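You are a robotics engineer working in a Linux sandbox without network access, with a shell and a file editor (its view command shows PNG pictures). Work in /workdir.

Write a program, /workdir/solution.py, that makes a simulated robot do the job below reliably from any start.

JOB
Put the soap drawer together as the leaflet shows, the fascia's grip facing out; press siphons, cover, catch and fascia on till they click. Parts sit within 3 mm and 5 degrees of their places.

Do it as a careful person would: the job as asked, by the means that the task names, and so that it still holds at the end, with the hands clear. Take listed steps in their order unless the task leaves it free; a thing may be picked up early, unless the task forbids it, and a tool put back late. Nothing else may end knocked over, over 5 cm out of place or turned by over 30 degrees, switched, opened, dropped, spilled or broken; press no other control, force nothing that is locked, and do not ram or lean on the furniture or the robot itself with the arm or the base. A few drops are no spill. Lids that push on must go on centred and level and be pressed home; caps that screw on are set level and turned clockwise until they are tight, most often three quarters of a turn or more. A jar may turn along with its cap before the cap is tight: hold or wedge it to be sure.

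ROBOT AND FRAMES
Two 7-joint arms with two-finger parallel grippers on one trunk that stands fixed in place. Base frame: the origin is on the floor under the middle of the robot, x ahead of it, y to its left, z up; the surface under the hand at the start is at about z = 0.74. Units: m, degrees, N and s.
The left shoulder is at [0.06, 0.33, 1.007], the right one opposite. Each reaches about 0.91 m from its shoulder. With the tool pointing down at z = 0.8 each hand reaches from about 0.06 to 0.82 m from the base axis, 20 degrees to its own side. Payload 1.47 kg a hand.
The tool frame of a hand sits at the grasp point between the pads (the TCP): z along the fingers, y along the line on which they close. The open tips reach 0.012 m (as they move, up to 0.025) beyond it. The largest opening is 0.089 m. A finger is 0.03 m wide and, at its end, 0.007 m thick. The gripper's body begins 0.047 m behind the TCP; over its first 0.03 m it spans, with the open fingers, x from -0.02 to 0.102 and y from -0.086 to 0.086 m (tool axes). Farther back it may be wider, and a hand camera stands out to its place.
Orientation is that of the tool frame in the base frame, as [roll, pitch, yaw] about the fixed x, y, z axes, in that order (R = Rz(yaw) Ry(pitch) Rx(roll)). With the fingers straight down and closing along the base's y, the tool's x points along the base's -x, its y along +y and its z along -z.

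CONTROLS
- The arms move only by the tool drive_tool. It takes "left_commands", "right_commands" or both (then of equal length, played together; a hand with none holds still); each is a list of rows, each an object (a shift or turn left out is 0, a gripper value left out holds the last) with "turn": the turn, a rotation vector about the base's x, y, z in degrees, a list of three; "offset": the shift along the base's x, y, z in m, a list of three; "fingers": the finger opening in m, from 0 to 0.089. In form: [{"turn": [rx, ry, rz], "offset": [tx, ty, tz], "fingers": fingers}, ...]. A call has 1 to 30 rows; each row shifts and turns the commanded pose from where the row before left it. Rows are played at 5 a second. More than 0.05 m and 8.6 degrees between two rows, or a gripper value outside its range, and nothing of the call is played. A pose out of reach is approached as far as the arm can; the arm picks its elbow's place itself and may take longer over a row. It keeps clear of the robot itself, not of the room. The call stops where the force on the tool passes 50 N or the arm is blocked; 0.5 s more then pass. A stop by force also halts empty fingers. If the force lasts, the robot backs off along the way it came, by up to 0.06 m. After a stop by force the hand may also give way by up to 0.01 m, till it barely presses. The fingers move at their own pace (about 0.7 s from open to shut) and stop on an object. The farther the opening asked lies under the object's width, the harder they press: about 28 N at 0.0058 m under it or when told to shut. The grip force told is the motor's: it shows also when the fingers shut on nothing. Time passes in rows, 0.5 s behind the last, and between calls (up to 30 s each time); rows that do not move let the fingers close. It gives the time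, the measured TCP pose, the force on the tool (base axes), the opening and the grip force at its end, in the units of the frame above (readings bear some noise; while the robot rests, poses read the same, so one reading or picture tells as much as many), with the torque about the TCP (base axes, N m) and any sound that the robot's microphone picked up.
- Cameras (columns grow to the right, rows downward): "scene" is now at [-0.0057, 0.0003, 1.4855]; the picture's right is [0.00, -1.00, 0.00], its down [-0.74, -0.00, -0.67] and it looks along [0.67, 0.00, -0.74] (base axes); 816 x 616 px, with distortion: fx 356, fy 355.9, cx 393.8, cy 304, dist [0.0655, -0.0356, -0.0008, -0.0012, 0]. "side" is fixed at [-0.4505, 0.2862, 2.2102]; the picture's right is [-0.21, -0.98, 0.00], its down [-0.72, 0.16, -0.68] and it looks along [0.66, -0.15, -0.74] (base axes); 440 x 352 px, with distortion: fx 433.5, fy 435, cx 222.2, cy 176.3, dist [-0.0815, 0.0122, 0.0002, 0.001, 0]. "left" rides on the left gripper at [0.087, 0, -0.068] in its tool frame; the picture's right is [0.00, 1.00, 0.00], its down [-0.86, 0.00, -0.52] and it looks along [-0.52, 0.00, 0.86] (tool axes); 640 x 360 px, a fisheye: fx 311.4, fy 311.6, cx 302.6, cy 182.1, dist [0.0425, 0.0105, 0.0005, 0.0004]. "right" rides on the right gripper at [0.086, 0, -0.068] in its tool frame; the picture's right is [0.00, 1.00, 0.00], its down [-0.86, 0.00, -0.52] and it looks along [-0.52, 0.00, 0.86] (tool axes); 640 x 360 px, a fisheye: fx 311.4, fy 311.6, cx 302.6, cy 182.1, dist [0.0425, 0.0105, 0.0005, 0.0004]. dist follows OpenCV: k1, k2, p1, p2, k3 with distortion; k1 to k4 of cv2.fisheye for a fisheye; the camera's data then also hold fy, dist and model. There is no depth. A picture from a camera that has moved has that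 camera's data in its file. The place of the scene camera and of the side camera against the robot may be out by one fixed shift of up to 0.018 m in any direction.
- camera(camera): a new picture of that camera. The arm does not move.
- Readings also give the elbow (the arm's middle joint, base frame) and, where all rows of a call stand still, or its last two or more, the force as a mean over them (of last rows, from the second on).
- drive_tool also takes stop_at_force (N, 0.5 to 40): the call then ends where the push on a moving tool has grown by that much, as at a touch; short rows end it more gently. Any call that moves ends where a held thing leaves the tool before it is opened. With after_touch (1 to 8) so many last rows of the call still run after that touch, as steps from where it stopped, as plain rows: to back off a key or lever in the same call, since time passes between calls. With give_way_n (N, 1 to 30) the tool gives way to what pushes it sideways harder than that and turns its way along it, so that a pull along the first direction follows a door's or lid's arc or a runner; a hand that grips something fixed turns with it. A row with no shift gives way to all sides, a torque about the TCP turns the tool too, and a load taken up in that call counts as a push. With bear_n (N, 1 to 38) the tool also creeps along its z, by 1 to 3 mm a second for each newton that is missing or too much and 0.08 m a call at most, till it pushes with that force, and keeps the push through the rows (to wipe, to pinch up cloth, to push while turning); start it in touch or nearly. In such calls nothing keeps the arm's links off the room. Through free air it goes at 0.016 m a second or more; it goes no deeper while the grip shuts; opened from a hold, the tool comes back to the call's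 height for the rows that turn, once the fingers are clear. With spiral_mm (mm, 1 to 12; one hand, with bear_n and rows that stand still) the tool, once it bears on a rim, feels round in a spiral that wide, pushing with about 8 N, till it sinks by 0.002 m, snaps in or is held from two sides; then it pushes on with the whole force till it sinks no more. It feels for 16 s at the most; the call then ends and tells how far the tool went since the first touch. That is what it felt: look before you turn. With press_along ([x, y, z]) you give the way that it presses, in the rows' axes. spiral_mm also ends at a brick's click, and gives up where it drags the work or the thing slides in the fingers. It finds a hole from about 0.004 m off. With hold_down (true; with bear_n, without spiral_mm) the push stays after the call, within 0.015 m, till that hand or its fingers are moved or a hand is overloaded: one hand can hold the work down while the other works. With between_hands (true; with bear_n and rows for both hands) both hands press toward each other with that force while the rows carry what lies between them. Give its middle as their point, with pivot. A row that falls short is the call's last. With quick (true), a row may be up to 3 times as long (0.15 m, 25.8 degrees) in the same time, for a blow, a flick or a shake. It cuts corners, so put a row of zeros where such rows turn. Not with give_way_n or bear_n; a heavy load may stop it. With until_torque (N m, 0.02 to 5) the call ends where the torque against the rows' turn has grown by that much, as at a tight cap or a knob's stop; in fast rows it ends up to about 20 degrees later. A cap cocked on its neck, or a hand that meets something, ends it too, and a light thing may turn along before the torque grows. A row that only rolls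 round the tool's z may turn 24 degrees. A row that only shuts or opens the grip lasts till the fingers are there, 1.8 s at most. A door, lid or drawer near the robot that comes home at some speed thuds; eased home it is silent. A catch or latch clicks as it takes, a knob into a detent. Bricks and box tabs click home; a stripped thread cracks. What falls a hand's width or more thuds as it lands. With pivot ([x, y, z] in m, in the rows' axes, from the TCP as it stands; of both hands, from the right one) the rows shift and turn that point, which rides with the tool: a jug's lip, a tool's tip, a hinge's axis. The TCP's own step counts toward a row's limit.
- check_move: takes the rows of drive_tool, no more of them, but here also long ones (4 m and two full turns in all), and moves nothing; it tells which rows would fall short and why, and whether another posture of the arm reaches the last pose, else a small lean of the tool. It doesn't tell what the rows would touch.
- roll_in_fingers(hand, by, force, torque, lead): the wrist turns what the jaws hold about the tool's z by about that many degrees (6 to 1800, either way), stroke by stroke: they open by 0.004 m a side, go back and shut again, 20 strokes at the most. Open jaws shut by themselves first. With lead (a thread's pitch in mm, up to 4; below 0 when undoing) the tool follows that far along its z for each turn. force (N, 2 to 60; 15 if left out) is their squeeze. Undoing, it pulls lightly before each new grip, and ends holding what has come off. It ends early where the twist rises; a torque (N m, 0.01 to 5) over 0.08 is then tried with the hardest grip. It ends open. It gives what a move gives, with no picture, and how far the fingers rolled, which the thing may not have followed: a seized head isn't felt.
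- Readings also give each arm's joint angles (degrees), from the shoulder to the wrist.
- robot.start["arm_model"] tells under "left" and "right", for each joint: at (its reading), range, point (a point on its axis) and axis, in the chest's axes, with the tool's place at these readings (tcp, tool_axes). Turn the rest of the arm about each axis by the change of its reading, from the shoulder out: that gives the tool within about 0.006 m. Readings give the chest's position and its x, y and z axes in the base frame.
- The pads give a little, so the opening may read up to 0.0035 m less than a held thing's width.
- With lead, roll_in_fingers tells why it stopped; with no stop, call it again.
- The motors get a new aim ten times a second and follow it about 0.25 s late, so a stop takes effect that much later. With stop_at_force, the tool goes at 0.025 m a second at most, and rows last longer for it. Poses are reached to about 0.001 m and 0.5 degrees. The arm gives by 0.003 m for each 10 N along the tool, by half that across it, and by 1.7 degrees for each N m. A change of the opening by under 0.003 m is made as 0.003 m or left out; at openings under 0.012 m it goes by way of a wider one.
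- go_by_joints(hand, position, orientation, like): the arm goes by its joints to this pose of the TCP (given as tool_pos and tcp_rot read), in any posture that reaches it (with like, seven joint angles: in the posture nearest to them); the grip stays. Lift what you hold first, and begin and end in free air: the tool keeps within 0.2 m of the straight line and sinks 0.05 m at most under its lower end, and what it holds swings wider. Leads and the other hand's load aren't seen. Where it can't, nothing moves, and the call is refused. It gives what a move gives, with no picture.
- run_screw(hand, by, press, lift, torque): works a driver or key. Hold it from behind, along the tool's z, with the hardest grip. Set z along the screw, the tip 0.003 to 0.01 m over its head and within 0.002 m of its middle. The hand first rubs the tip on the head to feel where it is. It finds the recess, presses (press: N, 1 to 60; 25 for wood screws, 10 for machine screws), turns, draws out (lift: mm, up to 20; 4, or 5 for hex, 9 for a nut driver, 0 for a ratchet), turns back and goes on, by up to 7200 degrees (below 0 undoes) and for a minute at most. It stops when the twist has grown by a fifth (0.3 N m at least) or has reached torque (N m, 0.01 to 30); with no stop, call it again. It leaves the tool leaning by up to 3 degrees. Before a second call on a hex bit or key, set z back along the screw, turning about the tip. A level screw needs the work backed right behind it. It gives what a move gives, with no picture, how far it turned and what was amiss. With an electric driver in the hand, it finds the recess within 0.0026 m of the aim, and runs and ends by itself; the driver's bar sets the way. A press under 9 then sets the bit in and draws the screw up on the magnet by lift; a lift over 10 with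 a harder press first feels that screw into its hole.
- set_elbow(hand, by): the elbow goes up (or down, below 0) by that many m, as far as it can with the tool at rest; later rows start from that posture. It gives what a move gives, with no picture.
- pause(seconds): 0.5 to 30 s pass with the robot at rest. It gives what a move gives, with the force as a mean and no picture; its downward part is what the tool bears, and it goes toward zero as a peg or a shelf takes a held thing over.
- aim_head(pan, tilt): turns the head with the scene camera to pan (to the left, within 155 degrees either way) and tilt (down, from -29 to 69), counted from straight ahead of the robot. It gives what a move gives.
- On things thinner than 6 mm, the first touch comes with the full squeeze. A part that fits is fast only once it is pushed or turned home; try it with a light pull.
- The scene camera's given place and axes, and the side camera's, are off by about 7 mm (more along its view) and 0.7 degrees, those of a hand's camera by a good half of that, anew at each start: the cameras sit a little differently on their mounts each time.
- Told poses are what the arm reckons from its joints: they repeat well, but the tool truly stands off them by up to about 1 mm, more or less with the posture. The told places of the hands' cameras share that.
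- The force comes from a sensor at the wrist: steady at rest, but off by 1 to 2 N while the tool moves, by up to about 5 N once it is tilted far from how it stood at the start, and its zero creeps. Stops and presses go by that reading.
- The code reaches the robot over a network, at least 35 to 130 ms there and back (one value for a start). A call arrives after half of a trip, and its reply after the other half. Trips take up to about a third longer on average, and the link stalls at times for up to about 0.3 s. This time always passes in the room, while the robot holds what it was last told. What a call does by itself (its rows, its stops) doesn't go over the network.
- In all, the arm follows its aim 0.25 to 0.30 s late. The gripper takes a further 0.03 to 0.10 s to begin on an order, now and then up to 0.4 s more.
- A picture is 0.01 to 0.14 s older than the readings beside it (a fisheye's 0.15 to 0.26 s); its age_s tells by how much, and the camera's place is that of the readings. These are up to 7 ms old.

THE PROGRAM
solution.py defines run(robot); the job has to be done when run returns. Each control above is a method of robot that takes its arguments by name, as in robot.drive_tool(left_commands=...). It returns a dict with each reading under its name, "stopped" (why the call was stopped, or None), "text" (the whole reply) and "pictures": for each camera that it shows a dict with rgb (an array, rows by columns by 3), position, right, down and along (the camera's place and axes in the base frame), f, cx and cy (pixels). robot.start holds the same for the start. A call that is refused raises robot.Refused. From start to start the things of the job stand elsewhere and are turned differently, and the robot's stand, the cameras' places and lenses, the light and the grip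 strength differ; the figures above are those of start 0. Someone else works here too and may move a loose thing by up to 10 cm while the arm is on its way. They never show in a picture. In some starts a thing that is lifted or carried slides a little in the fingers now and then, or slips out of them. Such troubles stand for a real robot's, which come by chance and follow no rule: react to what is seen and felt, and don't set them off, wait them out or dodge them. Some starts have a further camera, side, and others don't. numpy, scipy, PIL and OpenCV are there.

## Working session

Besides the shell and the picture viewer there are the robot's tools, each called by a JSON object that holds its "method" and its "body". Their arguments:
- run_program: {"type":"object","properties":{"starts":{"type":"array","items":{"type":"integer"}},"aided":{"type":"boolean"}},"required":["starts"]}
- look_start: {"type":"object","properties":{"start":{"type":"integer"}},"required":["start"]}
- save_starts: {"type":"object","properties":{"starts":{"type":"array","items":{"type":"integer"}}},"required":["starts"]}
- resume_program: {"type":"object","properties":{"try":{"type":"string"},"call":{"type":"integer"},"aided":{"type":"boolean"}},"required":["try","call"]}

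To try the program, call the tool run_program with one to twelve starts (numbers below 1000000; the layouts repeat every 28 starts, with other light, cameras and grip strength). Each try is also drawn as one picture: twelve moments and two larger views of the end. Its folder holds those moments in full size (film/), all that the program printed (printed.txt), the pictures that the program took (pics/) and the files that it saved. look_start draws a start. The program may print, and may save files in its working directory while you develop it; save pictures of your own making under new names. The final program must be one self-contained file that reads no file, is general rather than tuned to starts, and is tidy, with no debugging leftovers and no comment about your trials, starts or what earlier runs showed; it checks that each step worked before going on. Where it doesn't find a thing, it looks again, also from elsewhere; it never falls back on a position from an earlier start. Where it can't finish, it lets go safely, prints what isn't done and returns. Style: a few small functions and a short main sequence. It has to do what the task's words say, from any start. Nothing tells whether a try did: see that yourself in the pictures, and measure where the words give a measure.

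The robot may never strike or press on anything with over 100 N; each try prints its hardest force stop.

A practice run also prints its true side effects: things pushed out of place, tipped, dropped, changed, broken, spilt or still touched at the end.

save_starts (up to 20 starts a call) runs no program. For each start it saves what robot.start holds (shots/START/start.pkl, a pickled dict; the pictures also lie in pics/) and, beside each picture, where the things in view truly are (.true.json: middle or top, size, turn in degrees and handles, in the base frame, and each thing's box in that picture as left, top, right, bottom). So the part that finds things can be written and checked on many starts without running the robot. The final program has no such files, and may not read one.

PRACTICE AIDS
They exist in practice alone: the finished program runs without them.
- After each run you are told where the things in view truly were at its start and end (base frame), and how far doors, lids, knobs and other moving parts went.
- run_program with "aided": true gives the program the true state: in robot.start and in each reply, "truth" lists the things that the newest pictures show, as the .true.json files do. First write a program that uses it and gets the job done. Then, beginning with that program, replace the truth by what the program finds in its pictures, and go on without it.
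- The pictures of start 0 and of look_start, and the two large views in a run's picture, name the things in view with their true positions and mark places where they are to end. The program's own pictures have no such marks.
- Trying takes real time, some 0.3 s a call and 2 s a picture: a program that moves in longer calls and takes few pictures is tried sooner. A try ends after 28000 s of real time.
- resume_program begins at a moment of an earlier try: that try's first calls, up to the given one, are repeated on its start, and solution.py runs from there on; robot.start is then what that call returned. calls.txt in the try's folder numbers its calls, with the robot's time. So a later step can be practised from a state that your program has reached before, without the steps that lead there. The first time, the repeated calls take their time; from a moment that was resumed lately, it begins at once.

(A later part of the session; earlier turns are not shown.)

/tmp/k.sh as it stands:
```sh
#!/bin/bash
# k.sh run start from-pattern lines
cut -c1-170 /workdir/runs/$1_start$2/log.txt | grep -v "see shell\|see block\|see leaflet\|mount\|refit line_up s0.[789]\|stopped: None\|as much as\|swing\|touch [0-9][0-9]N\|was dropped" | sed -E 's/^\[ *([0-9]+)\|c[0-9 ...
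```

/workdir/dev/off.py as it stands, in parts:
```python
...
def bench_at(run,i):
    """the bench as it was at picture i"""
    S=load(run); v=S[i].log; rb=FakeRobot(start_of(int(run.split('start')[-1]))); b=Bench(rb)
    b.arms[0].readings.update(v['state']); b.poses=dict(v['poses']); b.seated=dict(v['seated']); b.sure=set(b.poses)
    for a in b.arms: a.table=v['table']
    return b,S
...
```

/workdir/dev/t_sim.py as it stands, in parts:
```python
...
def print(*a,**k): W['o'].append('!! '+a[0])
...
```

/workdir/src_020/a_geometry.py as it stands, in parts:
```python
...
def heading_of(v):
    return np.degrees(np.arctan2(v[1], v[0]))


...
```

```bash
cd /workdir; /tmp/k.sh 020 153 "." 120 | cut -c1-150
```

```text
0 p-1 SURVEY 90
93 p11 see gate s0.53/0.83 t0 (695.8 279.2 39) y100 sure true(696 278 38 y-80 t0)
93 p11 see divider s0.52/0.82 t0 (737.4 286.8 39) y100 sure true(739 286 38 y-80 t0)
93 p11 see cover s0.76/0.76 t0 (748.0 -275.5 13) y-34 sure true(748 -275 13 y-34 t0)
93 p11 see fascia s0.85/0.85 t87 | s0.78/0.78 t87 (766.2 188.4 13) y-156 true(767 188 11 y-156 t87)
93 p11 see green siphon s0.75/0.75 t90 | s0.72/0.72 t90 (489.4 -186.6 12) y-76 true(489 -186 12 y13 t90)
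93 p11 see blue siphon s0.74/0.96 t90 (775.4 22.9 10) y84 sure true(775 23 10 y-7 t90)
93 p11 see catch s0.74/0.74 t90 | s0.74/0.74 t90 | s0.65/0.65 t90 | s0.65/0.65 t90 (605.1 -214.7 9) y81 true(605 -214 9 y-102 t90)
93 p11 MOVE shell r c1.0 lean 0>0 w3 g0.0 at(480,30)
150 p12 touch 3N True z 60.0 left 2.6 
167 p14 see divider s0.40/0.70 t0 (739.0 287.3 39) y99 sure true(739 286 38 y-80 t0)
167 p14 INSERT divider l c0.7 lean 0>0 w28 g0.0 at(423,41)
184 p15 DROPPED divider (422.7 41.2 138.3 | -179.8 -0.1 92.1)
189 p16 DONE divider DOUBT true(482 42 62 y-141 t75) true(481 42 26 y178 t0)
192 p17 refit sits s0.04 [0.2 0.3 0.7] [-0.2 -0.6 0.4]
203 p18 refit sits s0.03 [ 0.2 -0.2 0.5] [-0.3 0.1 -0.1]
203 p18 SITS divider False true(482 42 62 y-141 t75) true(481 42 26 y178 t0)
203 p18 !! Failed: the divider did not end in its seat
221 p21 see divider [] true(482 42 62 y-141 t75)
232 p22 see divider [] true(482 42 62 y-141 t75)
246 p23 see ANY divider s0.19/0.13 t89 | s0.18/0.12 t101 (536.2 -16.7 8) y171 sure true(482 42 62 y-141 t75)
267 p24 see ANY divider s0.52/0.46 t86 | s0.37/0.31 t109 (655.2 138.9 28) y13 sure true(482 42 62 y-141 t75)
267 p24 DRAG divider left (655.0 139.0 55.3 | 180.0 -0.0 47.8) [0. 0.] [-93.2 135. ]
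294 p24 !! Failed: the divider was not felt
323 p27 see divider s0.21/0.21 t90 (571.7 105.9 24) y-89 sure true(482 42 62 y-141 t75)
335 p28 see divider s0.31/0.61 t90 (568.7 106.1 24) y-91 sure true(482 42 62 y-141 t75)
335 p28 INSERT divider l c6.6 lean 35>55 w6 g1.6 at(423,43)
369 p30 poor hold s0.16
369 p30 poor hold s0.20
369 p30 hold divider w6.8 s 0.20 d [0.6 3.4 0.6] [-0.4 -1.1 -1. ] est(423 47 96 t2) true(437 17 96 y-91 t4)
369 p30 refit line_up s0.08 [ 1.6 -1.1 -0.3] [ 0.1 0. -0.1]
369 p30 !! Failed: the shell is not where it was
377 p30 !! Failed: the left hand finds no clear way
387 p30 touch 4N True z 84.3 left 9.3 
413 p33 SURVEY 90
441 p37 see gate s0.52/0.82 t0 (695.5 279.1 39) y100 sure true(696 278 38 y-80 t0)
441 p37 see divider s0.28/0.28 t90 | s0.23/0.23 t90 (866.2 15.8 24) y92 sure true(433 610 7 y91 t88)
441 p37 see cover s0.78/0.78 t0 (747.8 -275.7 13) y146 sure true(748 -275 13 y-34 t0)
441 p37 see fascia s0.84/0.84 t87 | s0.79/0.79 t87 (766.2 188.4 13) y-156 true(767 188 11 y-156 t87)
441 p37 see green siphon s0.79/0.79 t90 | s0.76/0.76 t90 (489.1 -186.6 12) y-77 true(489 -186 12 y13 t90)
441 p37 see blue siphon s0.74/1.08 t90 (775.1 22.7 10) y84 sure true(775 23 10 y-7 t90)
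441 p37 see catch s0.78/0.78 t90 | s0.78/0.78 t90 | s0.68/0.68 t0 | s0.68/0.68 t90 (604.9 -214.8 9) y77 true(605 -214 9 y-102 t90)
441 p37 SURVEY -90
502 p41 see gate s0.55/0.85 t0 (693.9 279.3 39) y101 sure true(696 278 38 y-80 t0)
502 p41 see divider s0.30/0.30 t90 | s0.28/0.28 t90 | s0.28/0.28 t90 (867.6 20.9 24) y97 sure true(433 610 7 y91 t88)
502 p41 see cover s0.72/0.72 t0 (747.6 -276.5 13) y-34 sure true(748 -275 13 y-34 t0)
502 p41 see fascia s0.81/0.45 t87 | s0.75/0.30 t87 (765.5 188.2 13) y-156 true(767 188 11 y-156 t87)
502 p41 see green siphon s0.67/0.67 t90 | s0.66/0.66 t90 (490.1 -186.7 12) y102 true(489 -186 12 y13 t90)
502 p41 see blue siphon s0.70/0.79 t90 | s0.65/0.65 t90 (774.8 22.6 10) y81 true(775 23 10 y-7 t90)
502 p41 see catch s0.72/0.72 t90 | s0.72/0.72 t90 | s0.60/0.60 t90 (605.4 -215.4 9) y-102 true(605 -214 9 y-102 t90)
502 p41 !! Failed: the shell is not to be seen
559 p44 SURVEY 90
586 p48 see gate s0.52/0.82 t0 (695.4 279.0 39) y101 sure true(696 278 38 y-80 t0)
586 p48 see divider s0.26/0.26 t90 (865.2 15.8 24) y90 sure true(433 610 7 y91 t88)
586 p48 see cover s0.78/0.78 t0 (747.6 -275.5 13) y146 sure true(748 -275 13 y-34 t0)
586 p48 see fascia s0.86/0.86 t87 | s0.79/0.79 t87 (766.2 188.4 13) y-156 true(767 188 11 y-156 t87)
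586 p48 see green siphon s0.73/0.73 t90 | s0.69/0.69 t90 (489.4 -186.6 12) y-76 true(489 -186 12 y13 t90)
586 p48 see blue siphon s0.72/1.15 t90 (774.8 22.8 10) y85 sure true(775 23 10 y-7 t90)
586 p48 see catch s0.64/0.81 t90 | s0.76/0.76 t90 | s0.76/0.76 t90 | s0.72/0.72 t90 (605.4 -214.9 9) y-25 true(605 -214 9 y-102 t90)
586 p48 SURVEY -90
647 p52 see gate s0.57/0.87 t0 (694.0 279.0 39) y100 sure true(696 278 38 y-80 t0)
647 p52 see divider s0.30/0.30 t90 | s0.26/0.26 t90 | s0.24/0.24 t90 | s0.23/0.23 t90 (865.7 24.4 24) y-91 sure true(433 610 7 y91 t88)
647 p52 see cover s0.73/0.73 t0 (747.7 -276.4 13) y-34 sure true(748 -275 13 y-34 t0)
647 p52 see fascia s0.79/0.48 t87 | s0.76/0.39 t87 (765.8 188.3 13) y-156 true(767 188 11 y-156 t87)
647 p52 see green siphon s0.67/0.67 t90 | s0.67/0.67 t90 (489.1 -186.5 12) y-79 true(489 -186 12 y13 t90)
647 p52 see blue siphon s0.70/0.82 t90 | s0.64/0.64 t90 (775.2 22.5 10) y83 true(775 23 10 y-7 t90)
647 p52 see catch s0.71/0.71 t90 | s0.71/0.71 t90 | s0.63/0.63 t90 | s0.63/0.63 t90 (605.3 -215.1 9) y-104 true(605 -214 9 y-102 t90)
647 p52 !! Failed: the shell is not to be seen
704 p55 SURVEY 90
732 p59 see gate s0.55/0.85 t0 (695.5 279.1 39) y100 sure true(696 278 38 y-80 t0)
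732 p59 see divider s0.31/0.31 t90 (865.2 15.7 24) y89 sure true(433 610 7 y91 t88)
732 p59 see cover s0.78/0.78 t0 (747.9 -275.8 13) y-34 sure true(748 -275 13 y-34 t0)
732 p59 see fascia s0.86/0.86 t87 | s0.80/0.80 t87 (766.2 188.4 13) y-156 true(767 188 11 y-156 t87)
732 p59 see green siphon s0.76/0.76 t90 | s0.73/0.73 t90 (489.2 -186.7 12) y-77 true(489 -186 12 y13 t90)
732 p59 see blue siphon s0.73/1.16 t90 (775.3 22.6 10) y84 sure true(775 23 10 y-7 t90)
732 p59 see catch s0.77/0.77 t90 | s0.77/0.77 t90 | s0.69/0.69 t90 | s0.69/0.69 t90 (605.1 -215.0 9) y78 true(605 -214 9 y-102 t90)
732 p59 SURVEY -90
793 p63 see gate s0.50/0.80 t0 (693.9 279.1 39) y101 sure true(696 278 38 y-80 t0)
793 p63 see divider s0.29/0.29 t90 | s0.28/0.28 t90 | s0.23/0.23 t90 | s0.21/0.21 t90 (867.8 20.7 24) y99 sure true(433 610 7 y91 t88)
793 p63 see cover s0.72/0.72 t0 (747.6 -276.5 13) y-34 sure true(748 -275 13 y-34 t0)
793 p63 see fascia s0.80/0.63 t87 (765.8 188.2 13) y-156 sure true(767 188 11 y-156 t87)
793 p63 see green siphon s0.67/0.67 t90 | s0.67/0.67 t90 (489.3 -186.7 12) y-78 true(489 -186 12 y13 t90)
793 p63 see blue siphon s0.69/0.71 t90 | s0.67/0.67 t90 (774.9 22.5 10) y81 true(775 23 10 y-7 t90)
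793 p63 see catch s0.70/0.70 t90 | s0.70/0.70 t90 | s0.61/0.61 t90 | s0.59/0.59 t0 (605.4 -215.2 9) y-101 true(605 -214 9 y-102 t90)
793 p63 !! Failed: the shell is not to be seen
850 p66 SURVEY 90
876 p70 see gate s0.51/0.81 t0 (695.5 278.8 39) y101 sure true(696 278 38 y-80 t0)
876 p70 see divider s0.28/0.28 t90 | s0.20/0.20 t90 (867.8 15.6 24) y97 sure true(433 610 7 y91 t88)
876 p70 see cover s0.78/0.78 t0 (747.6 -275.7 13) y146 sure true(748 -275 13 y-34 t0)
876 p70 see fascia s0.83/0.83 t87 | s0.77/0.77 t87 (766.1 188.1 13) y-156 true(767 188 11 y-156 t87)
876 p70 see green siphon s0.77/0.77 t90 | s0.75/0.75 t90 (489.2 -186.8 12) y-77 true(489 -186 12 y13 t90)
876 p70 see blue siphon s0.71/1.09 t90 (775.1 22.5 10) y84 sure true(775 23 10 y-7 t90)
876 p70 see catch s0.80/0.80 t90 | s0.80/0.80 t90 | s0.68/0.68 t90 | s0.68/0.68 t90 (604.9 -215.2 9) y-101 true(605 -214 9 y-102 t90)
876 p70 SURVEY -90
936 p74 see gate s0.55/0.85 t0 (694.1 278.9 39) y101 sure true(696 278 38 y-80 t0)
936 p74 see divider s0.28/0.28 t90 | s0.28/0.28 t90 | s0.26/0.26 t90 | s0.26/0.26 t90 (867.6 20.5 24) y98 sure true(433 610 7 y91 t88)
936 p74 see cover s0.73/0.73 t0 (747.6 -276.5 13) y-34 sure true(748 -275 13 y-34 t0)
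936 p74 see fascia s0.81/0.45 t87 | s0.73/0.33 t87 (765.8 188.3 13) y-156 true(767 188 11 y-156 t87)
936 p74 see green siphon s0.65/0.65 t90 | s0.61/0.61 t90 (490.0 -186.6 12) y103 true(489 -186 12 y13 t90)
936 p74 see blue siphon s0.69/0.69 t90 | s0.71/0.65 t90 (773.8 22.6 10) y-98 true(775 23 10 y-7 t90)
936 p74 see catch s0.72/0.72 t90 | s0.72/0.72 t90 | s0.60/0.60 t90 | s0.54/0.54 t0 (605.4 -215.2 9) y77 true(605 -214 9 y-102 t90)
936 p74 !! Failed: the shell is not to be seen
993 p77 SURVEY 90
1020 p81 see gate s0.49/0.79 t0 (695.4 279.0 39) y101 sure true(696 278 38 y-80 t0)
1020 p81 see divider s0.28/0.28 t90 (864.9 15.9 24) y89 sure true(433 610 7 y91 t88)
1020 p81 see cover s0.78/0.78 t0 (747.7 -275.8 13) y-34 sure true(748 -275 13 y-34 t0)
1020 p81 see fascia s0.81/0.81 t87 | s0.75/0.75 t87 (766.1 188.3 13) y-156 true(767 188 11 y-156 t87)
1020 p81 see green siphon s0.76/0.76 t90 | s0.73/0.73 t90 (489.2 -186.9 12) y-77 true(489 -186 12 y13 t90)
1020 p81 see blue siphon s0.73/0.94 t90 (775.4 22.7 10) y85 sure true(775 23 10 y-7 t90)
1020 p81 see catch s0.79/0.79 t90 | s0.79/0.79 t90 | s0.72/0.72 t90 | s0.72/0.72 t90 (605.1 -215.1 9) y-99 true(605 -214 9 y-102 t90)
1020 p81 SURVEY -90
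1080 p85 see gate s0.54/0.84 t0 (693.9 279.2 39) y101 sure true(696 278 38 y-80 t0)
1080 p85 see divider s0.30/0.30 t90 | s0.27/0.27 t90 | s0.25/0.25 t90 | s0.24/0.24 t90 (865.2 25.6 24) y-93 sure true(433 610 7 y91 t88)
1080 p85 see cover s0.73/0.73 t0 (747.5 -276.5 13) y-34 sure true(748 -275 13 y-34 t0)
1080 p85 see fascia s0.81/0.58 t87 | s0.75/0.41 t87 (765.7 188.2 13) y-156 true(767 188 11 y-156 t87)
1080 p85 see green siphon s0.67/0.67 t90 | s0.65/0.65 t90 (489.4 -186.7 12) y-78 true(489 -186 12 y13 t90)
1080 p85 see blue siphon s0.68/0.94 t90 (774.4 22.8 10) y83 sure true(775 23 10 y-7 t90)
1080 p85 see catch s0.72/0.72 t90 | s0.72/0.72 t90 | s0.59/0.59 t90 | s0.59/0.59 t90 (605.1 -215.3 9) y79 true(605 -214 9 y-102 t90)
1080 p85 !! Failed: the shell is not to be seen
1138 p88 SURVEY 90
```

```bash
cd /workdir; /tmp/k.sh 020 149 "MOVE|INSERT" 400 | grep -v "see cover\|see fascia\|see green\|see blue\|see catch\|poor hold" | cut -c1-140 | head -70
```

```text
125 p12 INSERT divider l c0.7 lean 0>0 w28 g0.0 at(568,28)
142 p13 DROPPED divider (679.7 288.0 160.2 | -179.8 0.1 61.2)
158 p16 see divider s0.64/0.64 t90 (618.2 298.4 3) y-19 sure true(618 299 3 y-19 t88)
166 p17 see divider s0.53/0.83 t90 (618.2 297.9 3) y-19 sure true(618 299 3 y-19 t88)
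166 p17 MOVE shell l c0.4 lean 0>0 w3 g0.0 at(440,90)
192 p18 touch 3N True z 60.3 left 2.8 
199 p19 see divider s0.60/0.90 t90 (617.5 297.9 3) y-18 sure true(618 299 3 y-19 t88)
199 p19 MOVE shell l c0.2 lean 0>0 w3 g0.0 at(440,90)
221 p20 touch 3N True z 60.8 left 3.3 
229 p21 see divider s0.62/0.92 t90 (617.7 298.0 3) y-18 sure true(618 299 3 y-19 t88)
229 p21 MOVE shell l c0.2 lean 0>0 w3 g0.0 at(440,90)
249 p22 touch 3N True z 60.0 left 2.5 
257 p23 see divider s0.60/0.90 t90 (617.7 298.0 3) y-18 sure true(618 299 3 y-19 t88)
257 p23 MOVE shell l c0.2 lean 0>0 w3 g0.0 at(440,90)
279 p24 touch 3N True z 60.2 left 2.7 
287 p25 see divider s0.61/0.91 t90 (617.4 298.1 3) y-18 sure true(618 299 3 y-19 t88)
287 p25 MOVE shell l c0.2 lean 0>0 w3 g0.0 at(440,90)
309 p26 touch 3N True z 60.6 left 3.1 
316 p27 see divider s0.59/0.89 t90 (617.6 298.3 3) y-18 sure true(618 299 3 y-19 t88)
316 p27 MOVE shell l c0.2 lean 0>0 w3 g0.0 at(440,90)
338 p28 touch 3N True z 61.0 left 3.5 
346 p29 see gate s0.41/0.71 t0 (644.7 421.2 39) y-102 sure true(644 421 38 y-101 t0)
346 p29 INSERT gate l c0.5 lean 0>0 w28 g0.0 at(409,142)
363 p30 DROPPED gate (594.8 303.9 169.9 | -179.9 0.6 -11.1)
388 p33 see gate s0.32/0.32 t90 | s0.31/0.31 t90 (604.3 407.5 30) y-92 sure true(604 408 31 y86 t125)
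394 p34 see gate s0.22/0.52 t90 (604.0 409.6 30) y-92 sure true(604 408 31 y86 t125)
401 p35 see ANY gate s0.20/0.20 t90 | s0.24/0.18 t3 | s0.23/0.17 t35 | s0.22/0.16 t120 (604.6 400.5 30) y-93 sure true(604 408 31 y86 t125)
422 p36 see ANY gate s0.66/0.60 t125 (605.0 408.8 29) y-94 sure true(604 408 31 y86 t125)
422 p36 MOVE gate l c2.7 lean 0>0 w6 g1.6 at(514,456)
461 p37 touch 3N True z 45.1 left 1.2 
467 p38 see gate s0.56/0.56 t125 (531.2 479.8 31) y-124 sure true(530 480 31 y56 t125)
467 p38 MOVE gate l c2.2 lean 35>35 w6 g0.7 at(506,496)
484 p39 touch 3N True z 29.3 left 2.9 
497 p39 touch 3N True z 29.3 left 3.0 
504 p40 see gate s0.83/0.83 t125 (531.2 480.8 31) y145 sure true(528 482 31 y-34 t125)
504 p40 MOVE gate l c1.8 lean 20>20 w6 g1.1 at(506,496)
524 p41 touch 3N True z 42.4 left 3.9 
531 p42 see gate s0.81/0.81 t125 (529.4 480.6 31) y146 sure true(527 482 31 y-34 t125)
531 p42 MOVE gate l c1.8 lean 20>20 w6 g1.1 at(506,496)
552 p43 touch 3N True z 41.8 left 3.3 
558 p44 see gate s0.83/0.83 t125 (528.9 480.6 31) y146 sure true(527 482 31 y-34 t125)
558 p44 MOVE gate l c1.8 lean 20>20 w6 g1.1 at(506,496)
579 p45 touch 3N True z 42.3 left 3.8 
587 p46 see divider s0.64/0.94 t90 (617.6 296.0 3) y-18 sure true(618 297 3 y-19 t88)
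587 p46 MOVE shell l c0.2 lean 0>0 w3 g0.0 at(440,90)
610 p47 touch 3N True z 60.6 left 3.1 
618 p48 see divider s0.64/0.94 t90 (617.5 295.7 3) y-18 sure true(618 297 3 y-19 t88)
618 p48 MOVE shell l c0.2 lean 0>0 w3 g0.0 at(440,90)
641 p49 touch 3N True z 61.5 left 4.0 
649 p50 see divider s0.63/0.93 t90 (617.6 295.7 3) y-18 sure true(618 297 3 y-19 t88)
649 p50 MOVE shell l c0.2 lean 0>0 w3 g0.0 at(440,90)
672 p51 touch 3N True z 60.5 left 3.0 
679 p52 see divider s0.61/0.91 t90 (617.5 295.4 3) y-18 sure true(618 297 3 y-19 t88)
679 p52 MOVE shell l c0.2 lean 0>0 w3 g0.0 at(440,90)
703 p53 touch 3N True z 61.1 left 3.6 
711 p54 see divider s0.63/0.93 t90 (617.8 296.0 3) y-18 sure true(618 297 3 y-19 t88)
711 p54 MOVE shell l c0.2 lean 0>0 w3 g0.0 at(440,90)
733 p55 touch 3N True z 61.0 left 3.5 
740 p56 see divider s0.62/0.92 t90 (617.5 296.1 3) y-18 sure true(618 297 3 y-19 t88)
740 p56 MOVE shell l c0.2 lean 0>0 w3 g0.0 at(440,90)
762 p57 touch 3N True z 61.0 left 3.5 
769 p58 see divider s0.61/0.91 t90 (617.6 296.1 3) y-18 sure true(618 297 3 y-19 t88)
769 p58 MOVE shell l c0.2 lean 0>0 w3 g0.0 at(440,90)
791 p59 touch 3N True z 60.4 left 2.9 
800 p60 see gate s0.83/0.83 t125 (531.1 479.7 31) y147 sure true(529 481 31 y-33 t125)
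800 p60 MOVE gate l c1.8 lean 20>20 w6 g1.1 at(506,496)
821 p61 touch 3N True z 40.8 left 2.3 
828 p62 see gate s0.83/0.83 t125 (529.6 480.4 31) y147 sure true(527 482 31 y-33 t125)
828 p62 MOVE gate l c1.8 lean 20>20 w6 g1.1 at(506,496)
852 p63 touch 3N True z 40.8 left 2.3 
```

```bash
cd /workdir; /tmp/k.sh 020 150 "MOVE|INSERT" 400 | grep -v "see cover\|see fascia\|see green\|see blue\|see catch\|poor hold" | cut -c1-140 | head -60
```

```text
123 p12 INSERT divider l c0.8 lean 0>0 w28 g0.0 at(476,154)
140 p13 left drive_tool stopped: stopped in row 4 (left hand): the held thing left the tool; the commanded pose is now the measured one 
140 p13 DROPPED divider (720.4 260.0 161.9 | -179.9 -0.1 13.1)
167 p16 see divider s0.22/0.52 t0 | s0.20/0.50 t0 (727.1 263.2 39) y82 sure true(727 276 31 y-103 t84)
175 p17 see divider s0.21/0.51 t0 (724.7 264.2 39) y78 sure true(727 276 31 y-103 t84)
186 p18 see ANY divider s0.23/0.23 t0 | s0.16/0.16 t90 | s0.16/0.16 t90 (723.5 264.4 39) y80 sure true(727 276 31 y-103 t84)
205 p19 see ANY divider s0.24/0.24 t0 | s0.18/0.18 t90 | s0.17/0.17 t90 (723.7 265.1 39) y80 sure true(727 276 31 y-103 t84)
205 p19 SURVEY 90
239 p23 see gate s0.51/0.81 t0 (683.7 276.7 39) y77 sure true(683 278 38 y-103 t0)
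239 p23 see divider s0.36/0.66 t0 (721.8 265.0 39) y82 sure true(727 276 31 y-103 t84)
274 p24 see divider [] true(727 276 31 y-103 t84)
280 p25 see divider s0.35/0.65 t0 (730.1 262.7 39) y72 sure true(727 276 31 y-103 t84)
292 p26 see divider s0.28/0.58 t0 (730.8 261.2 39) y71 sure true(727 276 31 y-103 t84)
297 p27 see ANY divider s0.28/0.28 t0 | s0.19/0.19 t90 | s0.18/0.18 t90 | s0.17/0.17 t90 (724.1 265.7 39) y80 sure true(727 276 31 y-103 t84
319 p28 see divider [] sure true(727 276 31 y-103 t84)
331 p29 see divider [] sure true(727 276 31 y-103 t84)
338 p30 see ANY divider [] sure true(727 276 31 y-103 t84)
338 p30 SURVEY -90
378 p34 see gate s0.50/0.80 t0 (682.8 276.3 39) y77 sure true(683 278 38 y-103 t0)
378 p34 see divider s0.35/0.65 t0 (721.8 264.6 39) y87 sure true(727 276 31 y-103 t84)
418 p35 see divider [] true(727 276 31 y-103 t84)
425 p36 see divider s0.34/0.64 t0 (723.0 268.1 39) y82 sure true(727 276 31 y-103 t84)
437 p37 see divider s0.25/0.55 t0 (722.2 266.5 39) y84 sure true(727 276 31 y-103 t84)
443 p38 see ANY divider s0.43/0.37 t46 | s0.39/0.33 t85 | s0.38/0.32 t76 | s0.36/0.30 t56 (559.4 377.7 36) y19 sure true(727 276 31 y-103 t8
443 p38 INSERT divider l c0.5 lean 46>0 w28 g0.0 at(476,154)
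463 p39 !! Failed: the divider is not where it was
491 p42 see gate s0.53/0.83 t0 (683.3 276.9 39) y77 sure true(683 278 38 y-103 t0)
498 p43 see gate s0.49/0.79 t0 (683.2 276.8 39) y77 sure true(683 278 38 y-103 t0)
498 p43 INSERT gate l c0.7 lean 0>0 w28 g0.0 at(392,74)
516 p44 DROPPED gate (476.1 95.6 171.1 | 179.8 0.1 22.4)
533 p47 see gate [] true(580 288 3 y2 t88)
545 p48 see gate [] true(580 288 3 y2 t88)
551 p49 see ANY gate s0.82/0.76 t89 (579.9 285.9 2) y3 sure true(580 288 3 y2 t88)
573 p50 see ANY gate s0.73/0.73 t89 (579.9 286.3 2) y2 sure true(580 288 3 y2 t88)
573 p50 MOVE gate l c7.6 lean 14>15 w28 g0.4 at(565,270)
601 p51 touch 3N True z 25.3 left 3.5 
615 p51 touch 3N True z 27.7 left 2.7 
621 p52 see gate s0.73/1.03 t90 (531.8 268.8 3) y-89 sure true(533 270 3 y-90 t88)
621 p52 MOVE gate l c5.1 lean 15>15 w28 g0.4 at(560,253)
635 p53 touch 3N True z 25.4 left 3.4 
646 p53 touch 3N True z 27.5 left 3.3 
652 p54 see gate s0.74/1.04 t90 (531.2 268.4 3) y-119 sure true(532 269 3 y-119 t88)
652 p54 INSERT gate l c3.3 lean 45>45 w28 g1.1 at(392,74)
665 p55 touch 3N True z 26.0 left 3.7 
678 p56 hold gate w28.0 s 0.12 d [ 1.9 -0.8 2. ] [ 0.6 -1.1 0. ] est(392 74 93 t1) true(385 77 90 y-117 t12)
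681 p56 touch 7N True z 122.9 from goal [-0.2 -0.5 29.4] 
684 p57 hold gate w28.0 s 0.12 d [ 1. -0.8 1.2] [ 0.4 -0.9 0. ] est(392 73 97 t0) true(384 76 93 y-116 t12)
695 p58 DONE gate DOUBT true(370 82 7 y-118 t88) true(451 101 26 y64 t0)
706 p59 refit sits s0.06 [-0.4 0.3 -0.9] [ 0.1 -0.1 -0.3]
718 p60 refit sits s0.11 [-0.1 -0.2 0.5] [ 0.2 -0.7 -0.2]
718 p60 SITS gate False true(370 82 7 y-118 t88) true(451 101 26 y64 t0)
718 p60 !! Failed: the gate did not end in its seat
742 p63 see divider [] true(727 276 31 y-103 t84)
749 p64 see divider [] true(727 276 31 y-103 t84)
759 p65 see ANY divider s0.44/0.38 t51 | s0.42/0.36 t101 | s0.40/0.34 t92 | s0.36/0.30 t54 (446.4 233.9 34) y138 sure true(727 276 31 y-103 
773 p66 see ANY divider s0.33/0.27 t48 | s0.23/0.23 t0 | s0.26/0.20 t110 | s0.26/0.20 t87 (564.9 168.0 27) y148 sure true(727 276 31 y-103 t
773 p66 SURVEY 90
806 p70 see gate [] true(370 82 7 y-118 t88)
806 p70 see divider s0.36/0.66 t0 (721.7 265.7 39) y82 sure true(727 276 31 y-103 t84)
845 p71 see divider s0.24/0.54 t0 (728.5 267.3 39) y80 sure true(727 276 31 y-103 t84)
```

```bash
cd /workdir/dev; cat off.py | head -60; python3 - <<'EOF'
exec(open('/workdir/dev/off.py').read())
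bench, shots = bench_at('020_start149', 19)
for n,p in bench.poses.items(): print(n, p[:3,3].round(), round(heading_of(p[:3,0])), p[2,2].round(2))
print(bench.sure)
EOF
```

```text
"""offline harness"""
import glob,pickle,sys,time,json
_src=''.join(open(f).read() for f in sorted(glob.glob('/workdir/src/[a-z]_*.py')))
open('/tmp/all_src.py','w').write(_src)
exec(compile(_src,'/tmp/all_src.py','exec'))
np.set_printoptions(precision=2,suppress=True,linewidth=170)
def pz(T):
    return '(%.1f %.1f %.1f | %.1f %.1f %.1f)'%(*T[:3,3],*Rotation.from_matrix(T[:3,:3]).as_euler('xyz',degrees=True))
class FakeRobot:
    class Refused(Exception): pass
    def __init__(s,start): s.start=start
def start_of(n): return pickle.load(open(f'/workdir/shots/{n%28}/start.pkl','rb'))
def truth_of(n):
    t={}
    for f in glob.glob(f'/workdir/shots/{n%28}/pics/*.true.json'):
        j=json.load(open(f))
        for o in (j if isinstance(j,list) else j.get('things',j)): t[o['name']]=o
    return t
TN={'shell':'soap drawer shell','gate':'liquid gate','divider':'prewash divider','blue siphon':'blue siphon','green siphon':'green siphon','cover':'softener cover','catch':'release catch','fascia':'drawer fascia','block':'slotted block'}
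def load(run):
    run=run if '/' in run else '/workdir/runs/'+run
    L=pickle.load(open(run+'/log.pkl','rb'))
    n=int(run.split('start')[-1])
    rb=FakeRobot(start_of(n)); shots=[]; col={}
    for v in L:
        a=Arm(rb,v['cam'],v['state'])
        if 'mount' in v: a.mount=v['mount']; a.table=v['table']
        s=Shot(a,v['pic']); s.tag=v.get('tag'); s.log=v
        if v.get('colour') is not None: a.table_colour=v['colour']
        else: a.table_colour=col.setdefault(v['cam'],table_colour(s))
        shots.append(s)
    return shots
def start_shots(n):
    st=start_of(n); rb=FakeRobot(st); out=[]
    for side in('left','right'):
        a=Arm(rb,side,st); s=Shot(a,st['pictures'][side]); a.table_colour=table_colour(s); out.append(s)
    return out
def mont(ims,cols,out='/tmp/a.png',sc=1):
    ims=[i if i.ndim==3 else np.dstack([i]*3) for i in ims]
    ims=[cv2.resize(i,None,fx=sc,fy=sc,interpolation=cv2.INTER_CUBIC) if sc!=1 else i for i in ims]
    h=max(i.shape[0] for i in ims); w=max(i.shape[1] for i in ims)
    rows=-(-len(ims)//cols)
    M=np.zeros((h*rows,w*cols,3),np.uint8)
    for k,i in enumerate(ims):
        M[k//cols*h:k//cols*h+i.shape[0],k%cols*w:k%cols*w+i.shape[1]]=np.clip(i,0,255)
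    cv2.imwrite(out,M[...,::-1])
def draw(shot,items,sc=1,crop=None,boxes=()):
    im=cv2.resize(shot.rgb,None,fx=sc,fy=sc,interpolation=cv2.INTER_CUBIC); px=[]
    for kind,pose in items:
        m=measure(shot,kind,pose,boxes,3)
        if m is None: continue
        for p,c in zip(m[1],m[4]):
            cv2.circle(im,tuple(np.int32(np.round(((p+0.5)*sc-0.5)*16))),12,(255,255*float(c),0),-1,cv2.LINE_8,4)
        px.append(m[1])
    if crop and px:
        c=(np.vstack(px).min(0)+np.vstack(px).max(0))/2*sc
        x,y=np.clip(c-np.array(crop)/2,0,np.array(im.shape[1::-1])-crop).astype(int)
        im=im[y:y+crop[1],x:x+crop[0]]
    return im
def rectified(shot,area,cell,z=0):
leaflet [847.  33.  -0.] -91 1.0
block [666. 416.   0.] -101 1.0
gate [645. 421.   4.] 78 1.0
cover [ 537. -114.    0.] 24 1.0
fascia [724. 175.  11.] 79 0.05
green siphon [668. -84.  12.] -94 0.0
blue siphon [588. 273.  10.] 147 0.0
catch [ 451. -176.    9.] -73 0.0
divider [629. 331.   3.] -19 0.0
shell [440.  90.   0.] -29 1.0
{'leaflet', 'blue siphon', 'green siphon', 'fascia', 'catch', 'shell', 'gate', 'block', 'cover', 'divider'}
```

```bash
cd /workdir; cat src/b_things.py; ls runs/020_start149 | head; ls runs/020_start149/pics | head -30 | tr '\n' ' '
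```

```text
# ---------------------------------------------------------------- the things

UPRIGHT = np.eye(4)
ON_FRONT, ON_SIDE, ON_HEAD = turn(x=90), turn(y=90), turn(x=180)
BELOW, AHEAD = (0, 0, -1), (0, -1, 0)
FLOOR, RIM = 3.5, 51
LEDGE = [(x, -127, 5) for x in (-75, -30, 0, 30, 75)]


@dataclass
class Kind:
    """What a thing looks like, how it can lie, how it is gripped and where it belongs."""
    tone: str                                       # the picture channel in which it stands out
    solids: list                                    # convex pieces; the last is its best handle
    rests: list = field(default_factory=lambda: [UPRIGHT])
    symmetry: int = 2                               # how many turns about its z leave it the same
    rounding: float = 0.0                           # radius of its edges
    outlined: bool = True                           # whether its silhouette is of use
    faces: list = field(default_factory=list)       # flat shapes: (corners, +1 in tone or -1 not)
    holes: list = field(default_factory=list)       # dark openings, face by face: (normal, half sizes, middles)
    bulk: list = None                               # the boxes to keep clear of, if not the solids
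    pinch: int = 0                                  # the axis along which the fingers best close
    depth: float = 15.0                             # how far they reach down its handle
    seat: tuple = None                              # its place in the shell
    mouth: float = 28.0                             # how far over that it stops if it misses the way in
    clicks: bool = True

    def __post_init__(self):
        self.bulk = self.bulk or self.solids
        corners = np.vstack(self.solids)
        self.middle, self.size = (corners.min(0) + corners.max(0)) / 2, np.ptp(corners, axis=0).max()
        self.points, self.normals = surface(self.solids, 240)
        self.turns = np.array([turn(z=360 * k / self.symmetry) for k in range(self.symmetry)])

    def resting(self, rest, x=0.0, y=0.0, yaw=0.0):
        """Its pose when it lies in this way on the table, its middle over (x, y)."""
        middle, lowest = apply(rest, [self.middle])[0], apply(rest, np.vstack(self.solids))[:, 2].min()
        return shift(x, y) @ turn(z=yaw) @ shift(-middle[0], -middle[1], -lowest) @ rest

    def centre(self, pose):
        return apply(pose, [self.middle])[..., 0, :]

    def alike(self, a, b, distance=15, angle=30):
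        """Whether two poses of it are much the same."""
        return norm(self.centre(a) - self.centre(b)) < distance and apart(a @ self.turns, b)[1].min() < angle

    def distinct(self, poses, distance, angle):
        """Those of the poses that are unlike all kept before them."""
        kept = []
        for pose in poses:
            if not any(self.alike(pose, other, distance, angle) for other in kept):
                kept.append(pose)
                yield pose


def siphon(tone, diameter, bore, y):
    body = np.vstack([rod(diameter, (0, 34.5)), rod(diameter - 3, (36.5,))])
    return Kind(tone, [body], [ON_FRONT, UPRIGHT, ON_HEAD], symmetry=24, seat=(6, y, 9),
                holes=[(BELOW, (bore / 2, bore / 2, 0), [(0, 0, 0)])])


def plate(tone, width, x, y):
    marks = [(box(24, (side, side), (z - 0.8, z + 0.8)), -1) for side in (-2, 2) for z in (18, 27, 36)]
    return Kind(tone, [box(width, 4, (2.5, 46)), box(28, 6, (46, 67.3))], [ON_FRONT, ON_SIDE], faces=marks,
                seat=(x, y, 4), clicks=False)


def leaflet():
    steps = [box(424, (38 * k, 152), (0, 66 * k + 66)) for k in range(4)]
    return Kind("grey", [apply(turn(x=-30), box(424, (0, 3), (0, 305)))], symmetry=1, bulk=steps)


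def shell():
    walls = [((x - 1.5, x + 1.5), 214) for x in (-83.5, -20.5, 32.5, 83.5)]
    walls += [(x, (y - 1.5, y + 1.5)) for x, y in ((170, -108.5), (170, 108.5), ((-19, 31), 1.5))]
    fittings = [box(170, 220, (0, 2)), box(170, (-134, -110), (0, 33)), box((-8, 20), (82, 110), (0, RIM))]
    fittings += [box((x - 2, x + 2), (y - 6, y + 6), (0, 48)) for x, y in ((-80, 30), (-24, 30), (36, -10), (80, -10))]
    fittings += [box((0, 12), (y - 6, y + 6), (0, 38)) for y in (-52, 42)]
    return Kind("rim", [box(170, 220, (0, RIM)), box(*walls[-1], (0, RIM))], symmetry=1, outlined=False, pinch=1,
                faces=[(box(*wall, (RIM, RIM)), 1) for wall in walls],
                bulk=[*fittings, *(box(*wall, (0, RIM)) for wall in walls)])


def cover():
    stripes = [(box(34, (y - 1.5, y + 1.5), (10, 10)), -1) for y in (-44, -37, -30, 30, 37, 44)]
    skirt = [(wall * (side, side, 1), 1) for side in (-1, 1)
             for wall in (box((21.5, 23.5), 104, (0, 0)), box(47, (50, 52), (0, 0)))]
    return Kind("pale", [box(55, 111, (0, 10)), box(12, 40, (10, 26))], [UPRIGHT, ON_HEAD, turn(y=143)], outlined=False,
                faces=[(box(55, 111, (10, 10)), 1), *stripes, *skirt], depth=12, seat=(6, -53.5, 44), mouth=7)


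KINDS = {
    "leaflet": leaflet(),
    "shell": shell(),
    "block": Kind("wood", [box(80, 90, (0, 18))], rounding=1.5),
    "gate": plate("teal", 59, -52, 30),
    "divider": plate("dull", 47, 58, -10),
    "cover": cover(),
    "fascia": Kind("white", [box(190, 22, (0, 72))], [turn(x=87), UPRIGHT, turn(x=-90), ON_HEAD], symmetry=1,
                   holes=[(BELOW, (10.5, 3.5, 0), [(-55, 0, 0), (55, 0, 0)]), (AHEAD, (52, 0, 19), [(0, -11, 44)])],
                   rounding=3, pinch=1, depth=17, seat=(0, -123, 5)),
    "green siphon": siphon("green", 24, 15, 42),
    "blue siphon": siphon("blue", 20, 11, -52),
    "catch": Kind("orange", [box(24, 18, (0, 25))], [ON_FRONT, UPRIGHT, ON_HEAD, ON_SIDE], rounding=1, depth=9,
                  holes=[(BELOW, (7.5, 4.5, 0), [(0, 0, 0)])], seat=(6, 95, 38.5), mouth=12),
}
STEPS = [["green siphon", "blue siphon"], ["divider", "gate"], ["cover"], ["catch"], ["fascia"]]
ORDER = sum(STEPS, [])
PLATES = ("gate", "divider")
SLOTS = [turn(z=yaw) @ shift(0, y, 4) for yaw in (0, 90) for y in (-22, 22)]
calls.txt
film
film.png
log.pkl
log.txt
pics
printed.txt
replies.txt
solution.py
000_left.json 000_left.png 000_right.json 000_right.png 000_scene.json 000_scene.png 000_side.json 000_side.png 008_left.json 008_left.png 012_left.json 012_left.png 020_right.json 020_right.png 024_right.json 024_right.png 029_right.json 029_right.png 035_right.json 035_right.png 040_right.json 040_right.png 046_right.json 046_right.png 054_left.json 054_left.png 059_left.json 059_left.png 064_left.json 064_left.png 
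```

```bash
cd /workdir; grep -n "def possible" -A14 src/c_vision.py; grep -n "def tumbled_guesses" -A28 src/c_vision.py; grep -n "class Bench" -A48 src/e_travel.py src/d_arm.py | cut -d- -f3- | cut -c1-150; cat dev/t_reg.py | head -40; grep -n "WIDE\b" src/c_vision.py | head -3
```

```text
242:def possible(kind, shots, pose, boxes):
243-    """Whether a part at this pose has its tone inside its outline, too, and neither floats nor is sunk in something."""
244-    inside = apply(pose, kind.points - 1.5 * kind.normals)
245-    gaps = np.minimum(gap(inside, boxes), inside[:, 2])
246-    tone = np.percentile(filling(shots, kind.tone, inside, boxes), 75)
247-    return gaps.min() < 8 and np.mean(gaps < -2) < 0.35 and tone > (0.14 if kind.tone in COLOURS else 0.3)
248-
249-
250-def evidence_for(kind, shots, pose, boxes):
251-    """What speaks for the thing lying this way round: its openings, or the ledge at the shell's front."""
252-    if kind is KINDS["shell"]:
253-        return filling(shots, "grey", apply(pose, LEDGE), boxes + bounds(pose, kind.solids)).mean() * 2 - 0.5
254-    return sum(hole_evidence(shots, pose, boxes, *face) for face in kind.holes)
255-
256-
330:def tumbled_guesses(kind, shots, area, boxes):
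331-    """Rough poses of a thing that may lie anyhow: many random ones climb till they cover the most of its tone."""
332-    centre, cell, dice = blob(kind, shots, area, boxes), kind.size / 32, np.random.default_rng(0)
333-    grid = lattice(centre - kind.size, centre + kind.size, cell)
334-    points = grid.reshape(-1, 3)
335-    blocked = np.minimum(gap(points, boxes), points[:, 2]) < -1
336-    tones = [sample(shot.tone(kind.tone), shot.project(points).reshape(len(grid), -1, 2)).ravel() for shot in shots]
337-    gains = np.transpose([shot.shows(points, boxes) * (tone - threshold(kind)) for shot, tone in zip(shots, tones)])
338-    sights = unit(np.array([shot.camera[:3, 3] for shot in shots]) - centre).T
339-    normals = kind.normals * (kind.outlined | (abs(kind.normals[:, 2:]) > 0.5))
340-    poses = shift(*centre) @ twist(dice.normal(size=(200, 6)) * (0, 0, 0, 150, 150, 150))
341-    for spread in np.geomspace(1, 0.06, 24):
342-        steps = spread * dice.normal(size=(9 * 200, 6)) * np.repeat((0.15 * kind.size, 29), 3)
343-        tried = np.concatenate([poses[None], poses @ twist(steps).reshape(9, 200, 4, 4)])
344-        cells = np.int32((apply(tried, kind.points - kind.middle) - points[0]) / cell + 0.5)
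345-        cells = np.ravel_multi_index(np.moveaxis(cells, -1, 0), grid.shape[:3], mode="clip")
346-        facing = np.maximum(normals @ (tried[..., :3, :3].swapaxes(-1, -2) @ sights), 0)
347-        scores = np.einsum("tnps,tnps->tn", facing, gains[cells]) / len(shots) - 0.3 * blocked[cells].sum(-1)
348-        poses = tried[scores.argmax(0), np.arange(200)]
349-    poses = poses[np.argsort(-scores.max(0))] @ shift(*-kind.middle)
350-    return [max(pose @ kind.turns, key=lambda one: one[2, 1]) for pose in islice(kind.distinct(poses, 5, 12), 16)]
351-
352-
353-def leaflet_guesses(shots, area):
354-    """Rough poses of the leaflet, from the line on which it meets the table."""
355-    pattern = np.zeros((85, 85), np.float32)
356-    pattern[3:-3, 37:48] = -1 / 529
357-    pattern[8:-8, 43:48] = 1 / 345
358-    places = peaks(top_view(shots, "grey", 0, area, 6, []), pattern, range(-36, 37, 3), area, 6)
src/e_travel.py:10:class Bench:
    """Both arms, and what is known about the things on the table."""

    def __init__(self, robot):
        readings = dict(robot.start)
        self.arms = [Arm(robot, side, readings) for side in ("left", "right")]
        self.poses = {}         # of the things that rest on the table
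        self.seated = {}        # of the parts that are in, counted from the shell
        self.sure = set()       # the things of which it is known which way round they lie
        self.doubtful = set()   # the seated parts that are yet to be looked at
        self.unclicked = []     # the seated parts that gave no click even when pressed from above
        self.tried = []         # the tool poses at which the present step has reached for something
        self.shunned = []       # tool poses that led to trouble
        self.carrier = None     # the arm and the grasp of the latest grip
        self.misses = 0         # how many picks in a row came to nothing
        self.upset = False      # whether the latest step failed

    def other(self, arm):
        return self.arms[arm is self.arms[0]]

    def in_shell(self, name, pose):
        """Whether a part at this pose has its middle in or over the shell."""
        column = bounds(self.poses["shell"], [box(170, 220, 400)]) if KINDS[name].seat else []
        return gap(KINDS[name].centre(pose), column) < 0

    def boxes(self, *leave_out, margin=0.0):
        inside = {name: self.poses["shell"] @ seat for name, seat in self.seated.items() if "shell" in self.poses}
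        return [one for name, pose in {**self.poses, **inside}.items() if name not in leave_out
                for one in bounds(pose, KINDS[name].bulk, margin)]


def room(tools, balls, boxes):
    """For each tool pose, the least distance from the balls to the table and the boxes."""
    centres = apply(tools, balls[:, :3])
    return (np.minimum(gap(centres, boxes), centres[..., 2]) - balls[:, 3]).min(-1)


def load_balls(arm, opening):
    """The balls that cover the hand and what it holds."""
    if not arm.held:
        return hand_balls(opening)
    points = apply(arm.held.hold, skin(KINDS[arm.held.name].bulk, 22))
    return np.vstack([hand_balls(arm.opening), np.pad(points, ((0, 0), (0, 1)))])


def arm_boxes(arm):
    """The room that an arm takes up as it stands."""
    links = [one for centre in arm.link_balls(arm.joints[None])[0] for one in bounds(shift(*centre), [box(100, 100, 100)])]
    hand = [box(70, 170, (-85, -30)), box((-62, 105), 100, (-280, -60)), *finger_solids(arm.opening)]
"""recognition from single close shots without a known pose, against the truth"""
exec(open('/workdir/dev/off.py').read())
R={}
for d in sorted(glob.glob('/workdir/runs/012_*'))[int(sys.argv[1])::2]:
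    S=load(d); n=int(d.split('start')[1])
    for i,s in enumerate(S):
        if s.tag not in('locate','inspect'): continue
        for name in (sys.argv[2:] or ORDER):
            k=KINDS[name]; T=true_pose(name,s.log['truth'])
            if T is None or name in s.log['seated'] or name not in s.log['poses']: continue
            c=k.centre(T); tl=apply(inv(s.tool),[c])[0]
            if norm(tl[:2])>25: continue
            b=Bench(FakeRobot(start_of(n))); b.poses=dict(s.log['poses']); b.seated=dict(s.log['seated']); b.poses.pop(name)
            f=recognise(b,name,[s],around(c+np.random.default_rng(i).normal(0,20,3),120+k.size/2))
            f=[o for o in f if o.score>f[0].score-0.18]
            ok=[norm(k.centre(o.pose)-c)<3.5 and abs(abs(o.pose[2,2])-abs(T[2,2]))<0.2 for o in f]
            R.setdefault(name,[]).append('-' if not f else 'Y' if ok[0] else 'y' if any(ok) else 'N')
            if not f or not ok[0]: print(n,i,name,[(round(o.support,2),round(o.score,2),round(o.pose[2,2]),round(norm(k.centre(o.pose)-c))) for o in f[:3]],flush=True)
print({k:''.join(v) for k,v in R.items()})
8:ON_TABLE, WIDE, ANYHOW = (5, 5, 0, 0, 0, 10), (15, 15, 0, 0, 0, 6), (5, 5, 5, 11, 11, 11)
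```

```bash
cd /workdir; cat dev/p_plates.py; cat dev/build.sh; sed -n 60,100p dev/off.py
```

```text
# ---- practice only: lets parts fall on the way, to exercise the recovery
_DROP = {'done': set()}
_move = Arm.move
def _dropping(self, *poses, pace=30, opening=None, **options):
    name = self.held and self.held.name
    rng = _DROP.setdefault('rng', np.random.default_rng(int(abs(self.readings['right_joint angles'][0]) * 1000)))
    if name in ORDER and name not in _DROP['done'] and pace == 25 and apart(self.pose, poses[-1])[0] > 40:
        seat = any(f.function == 'line_up' for f in _in.stack(0)[1:9])
        if seat or rng.random() < 0.3:
            _DROP['done'].add(name)
            if rng.random() < 1:
                rows = [row for a, b in zip([self.pose, *poses], poses) for row in rows_between(a, b, pace)]
                cut = int(len(rows) * rng.uniform(0.25, 0.95))
                rows = rows[:cut] + [{**rows[cut], 'fingers': min(88, self.opening + 14) / 1000}] + rows[cut + 1:cut + 3]
                self.held = None
                self.play(rows)
                dbg('DROPPED', name, pz(self.pose))
                raise Failed(f'the {name} was dropped for practice')
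    return _move(self, *poses, pace=pace, opening=opening, **options)
Arm.move = _dropping
PATIENCE = 1200
_unfinished = unfinished
def unfinished(bench):
    return [name for name in _unfinished(bench) if name in PLATES]
#!/bin/bash
# build.sh [files...] : development build;  build.sh final : the clean program
cd /workdir
if [ "$1" = final ]; then cat src/[a-z]_*.py > solution.py; else cat src/[a-z]_*.py "$@" dev/dbg.py > solution.py; fi
python3 -m py_compile solution.py && wc -l solution.py
def rectified(shot,area,cell,z=0):
    x,y=np.meshgrid(np.arange(area[0],area[2],cell),np.arange(area[1],area[3],cell))
    p=shot.project(np.stack([x.ravel(),y.ravel(),0*x.ravel()+z],1)).reshape(*x.shape,2).astype(np.float32)
    return cv2.remap(shot.rgb,p[...,0],p[...,1],cv2.INTER_LINEAR)
def true_pose(name,truth):
    o=[o for o in truth or [] if o['name']==TN.get(name)]
    if not o: return None
    o=o[0]; k=KINDS[name]; x,y,z=np.array(o['centre'])*1000-(0,0,740); yaw=o['yaw']
    if name=='shell': return shift(x,y)@turn(z=yaw)@shift(0,12,0)
    if name=='block': return shift(x,y)@turn(z=yaw+90)
    if name in PLATES: return shift(x,y,4)@turn(z=yaw) if o['tilt']<5 and abs(z-38)<2 else None
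    if o['tilt']<3 and abs(z-k.middle[2])<2: return k.resting(UPRIGHT,x,y,yaw)
    if abs(o['tilt']-88)<4 and z<14: return k.resting(k.rests[0],x,y,yaw+90*('siphon' in name))
def bench_at(run,i):
    """the bench as it was at picture i"""
    S=load(run); v=S[i].log; rb=FakeRobot(start_of(int(run.split('start')[-1]))); b=Bench(rb)
    b.arms[0].readings.update(v['state']); b.poses=dict(v['poses']); b.seated=dict(v['seated']); b.sure=set(b.poses)
    for a in b.arms: a.table=v['table']
    return b,S
def lean(T): return np.degrees(np.arccos(min(1,-T[2,2])))
```

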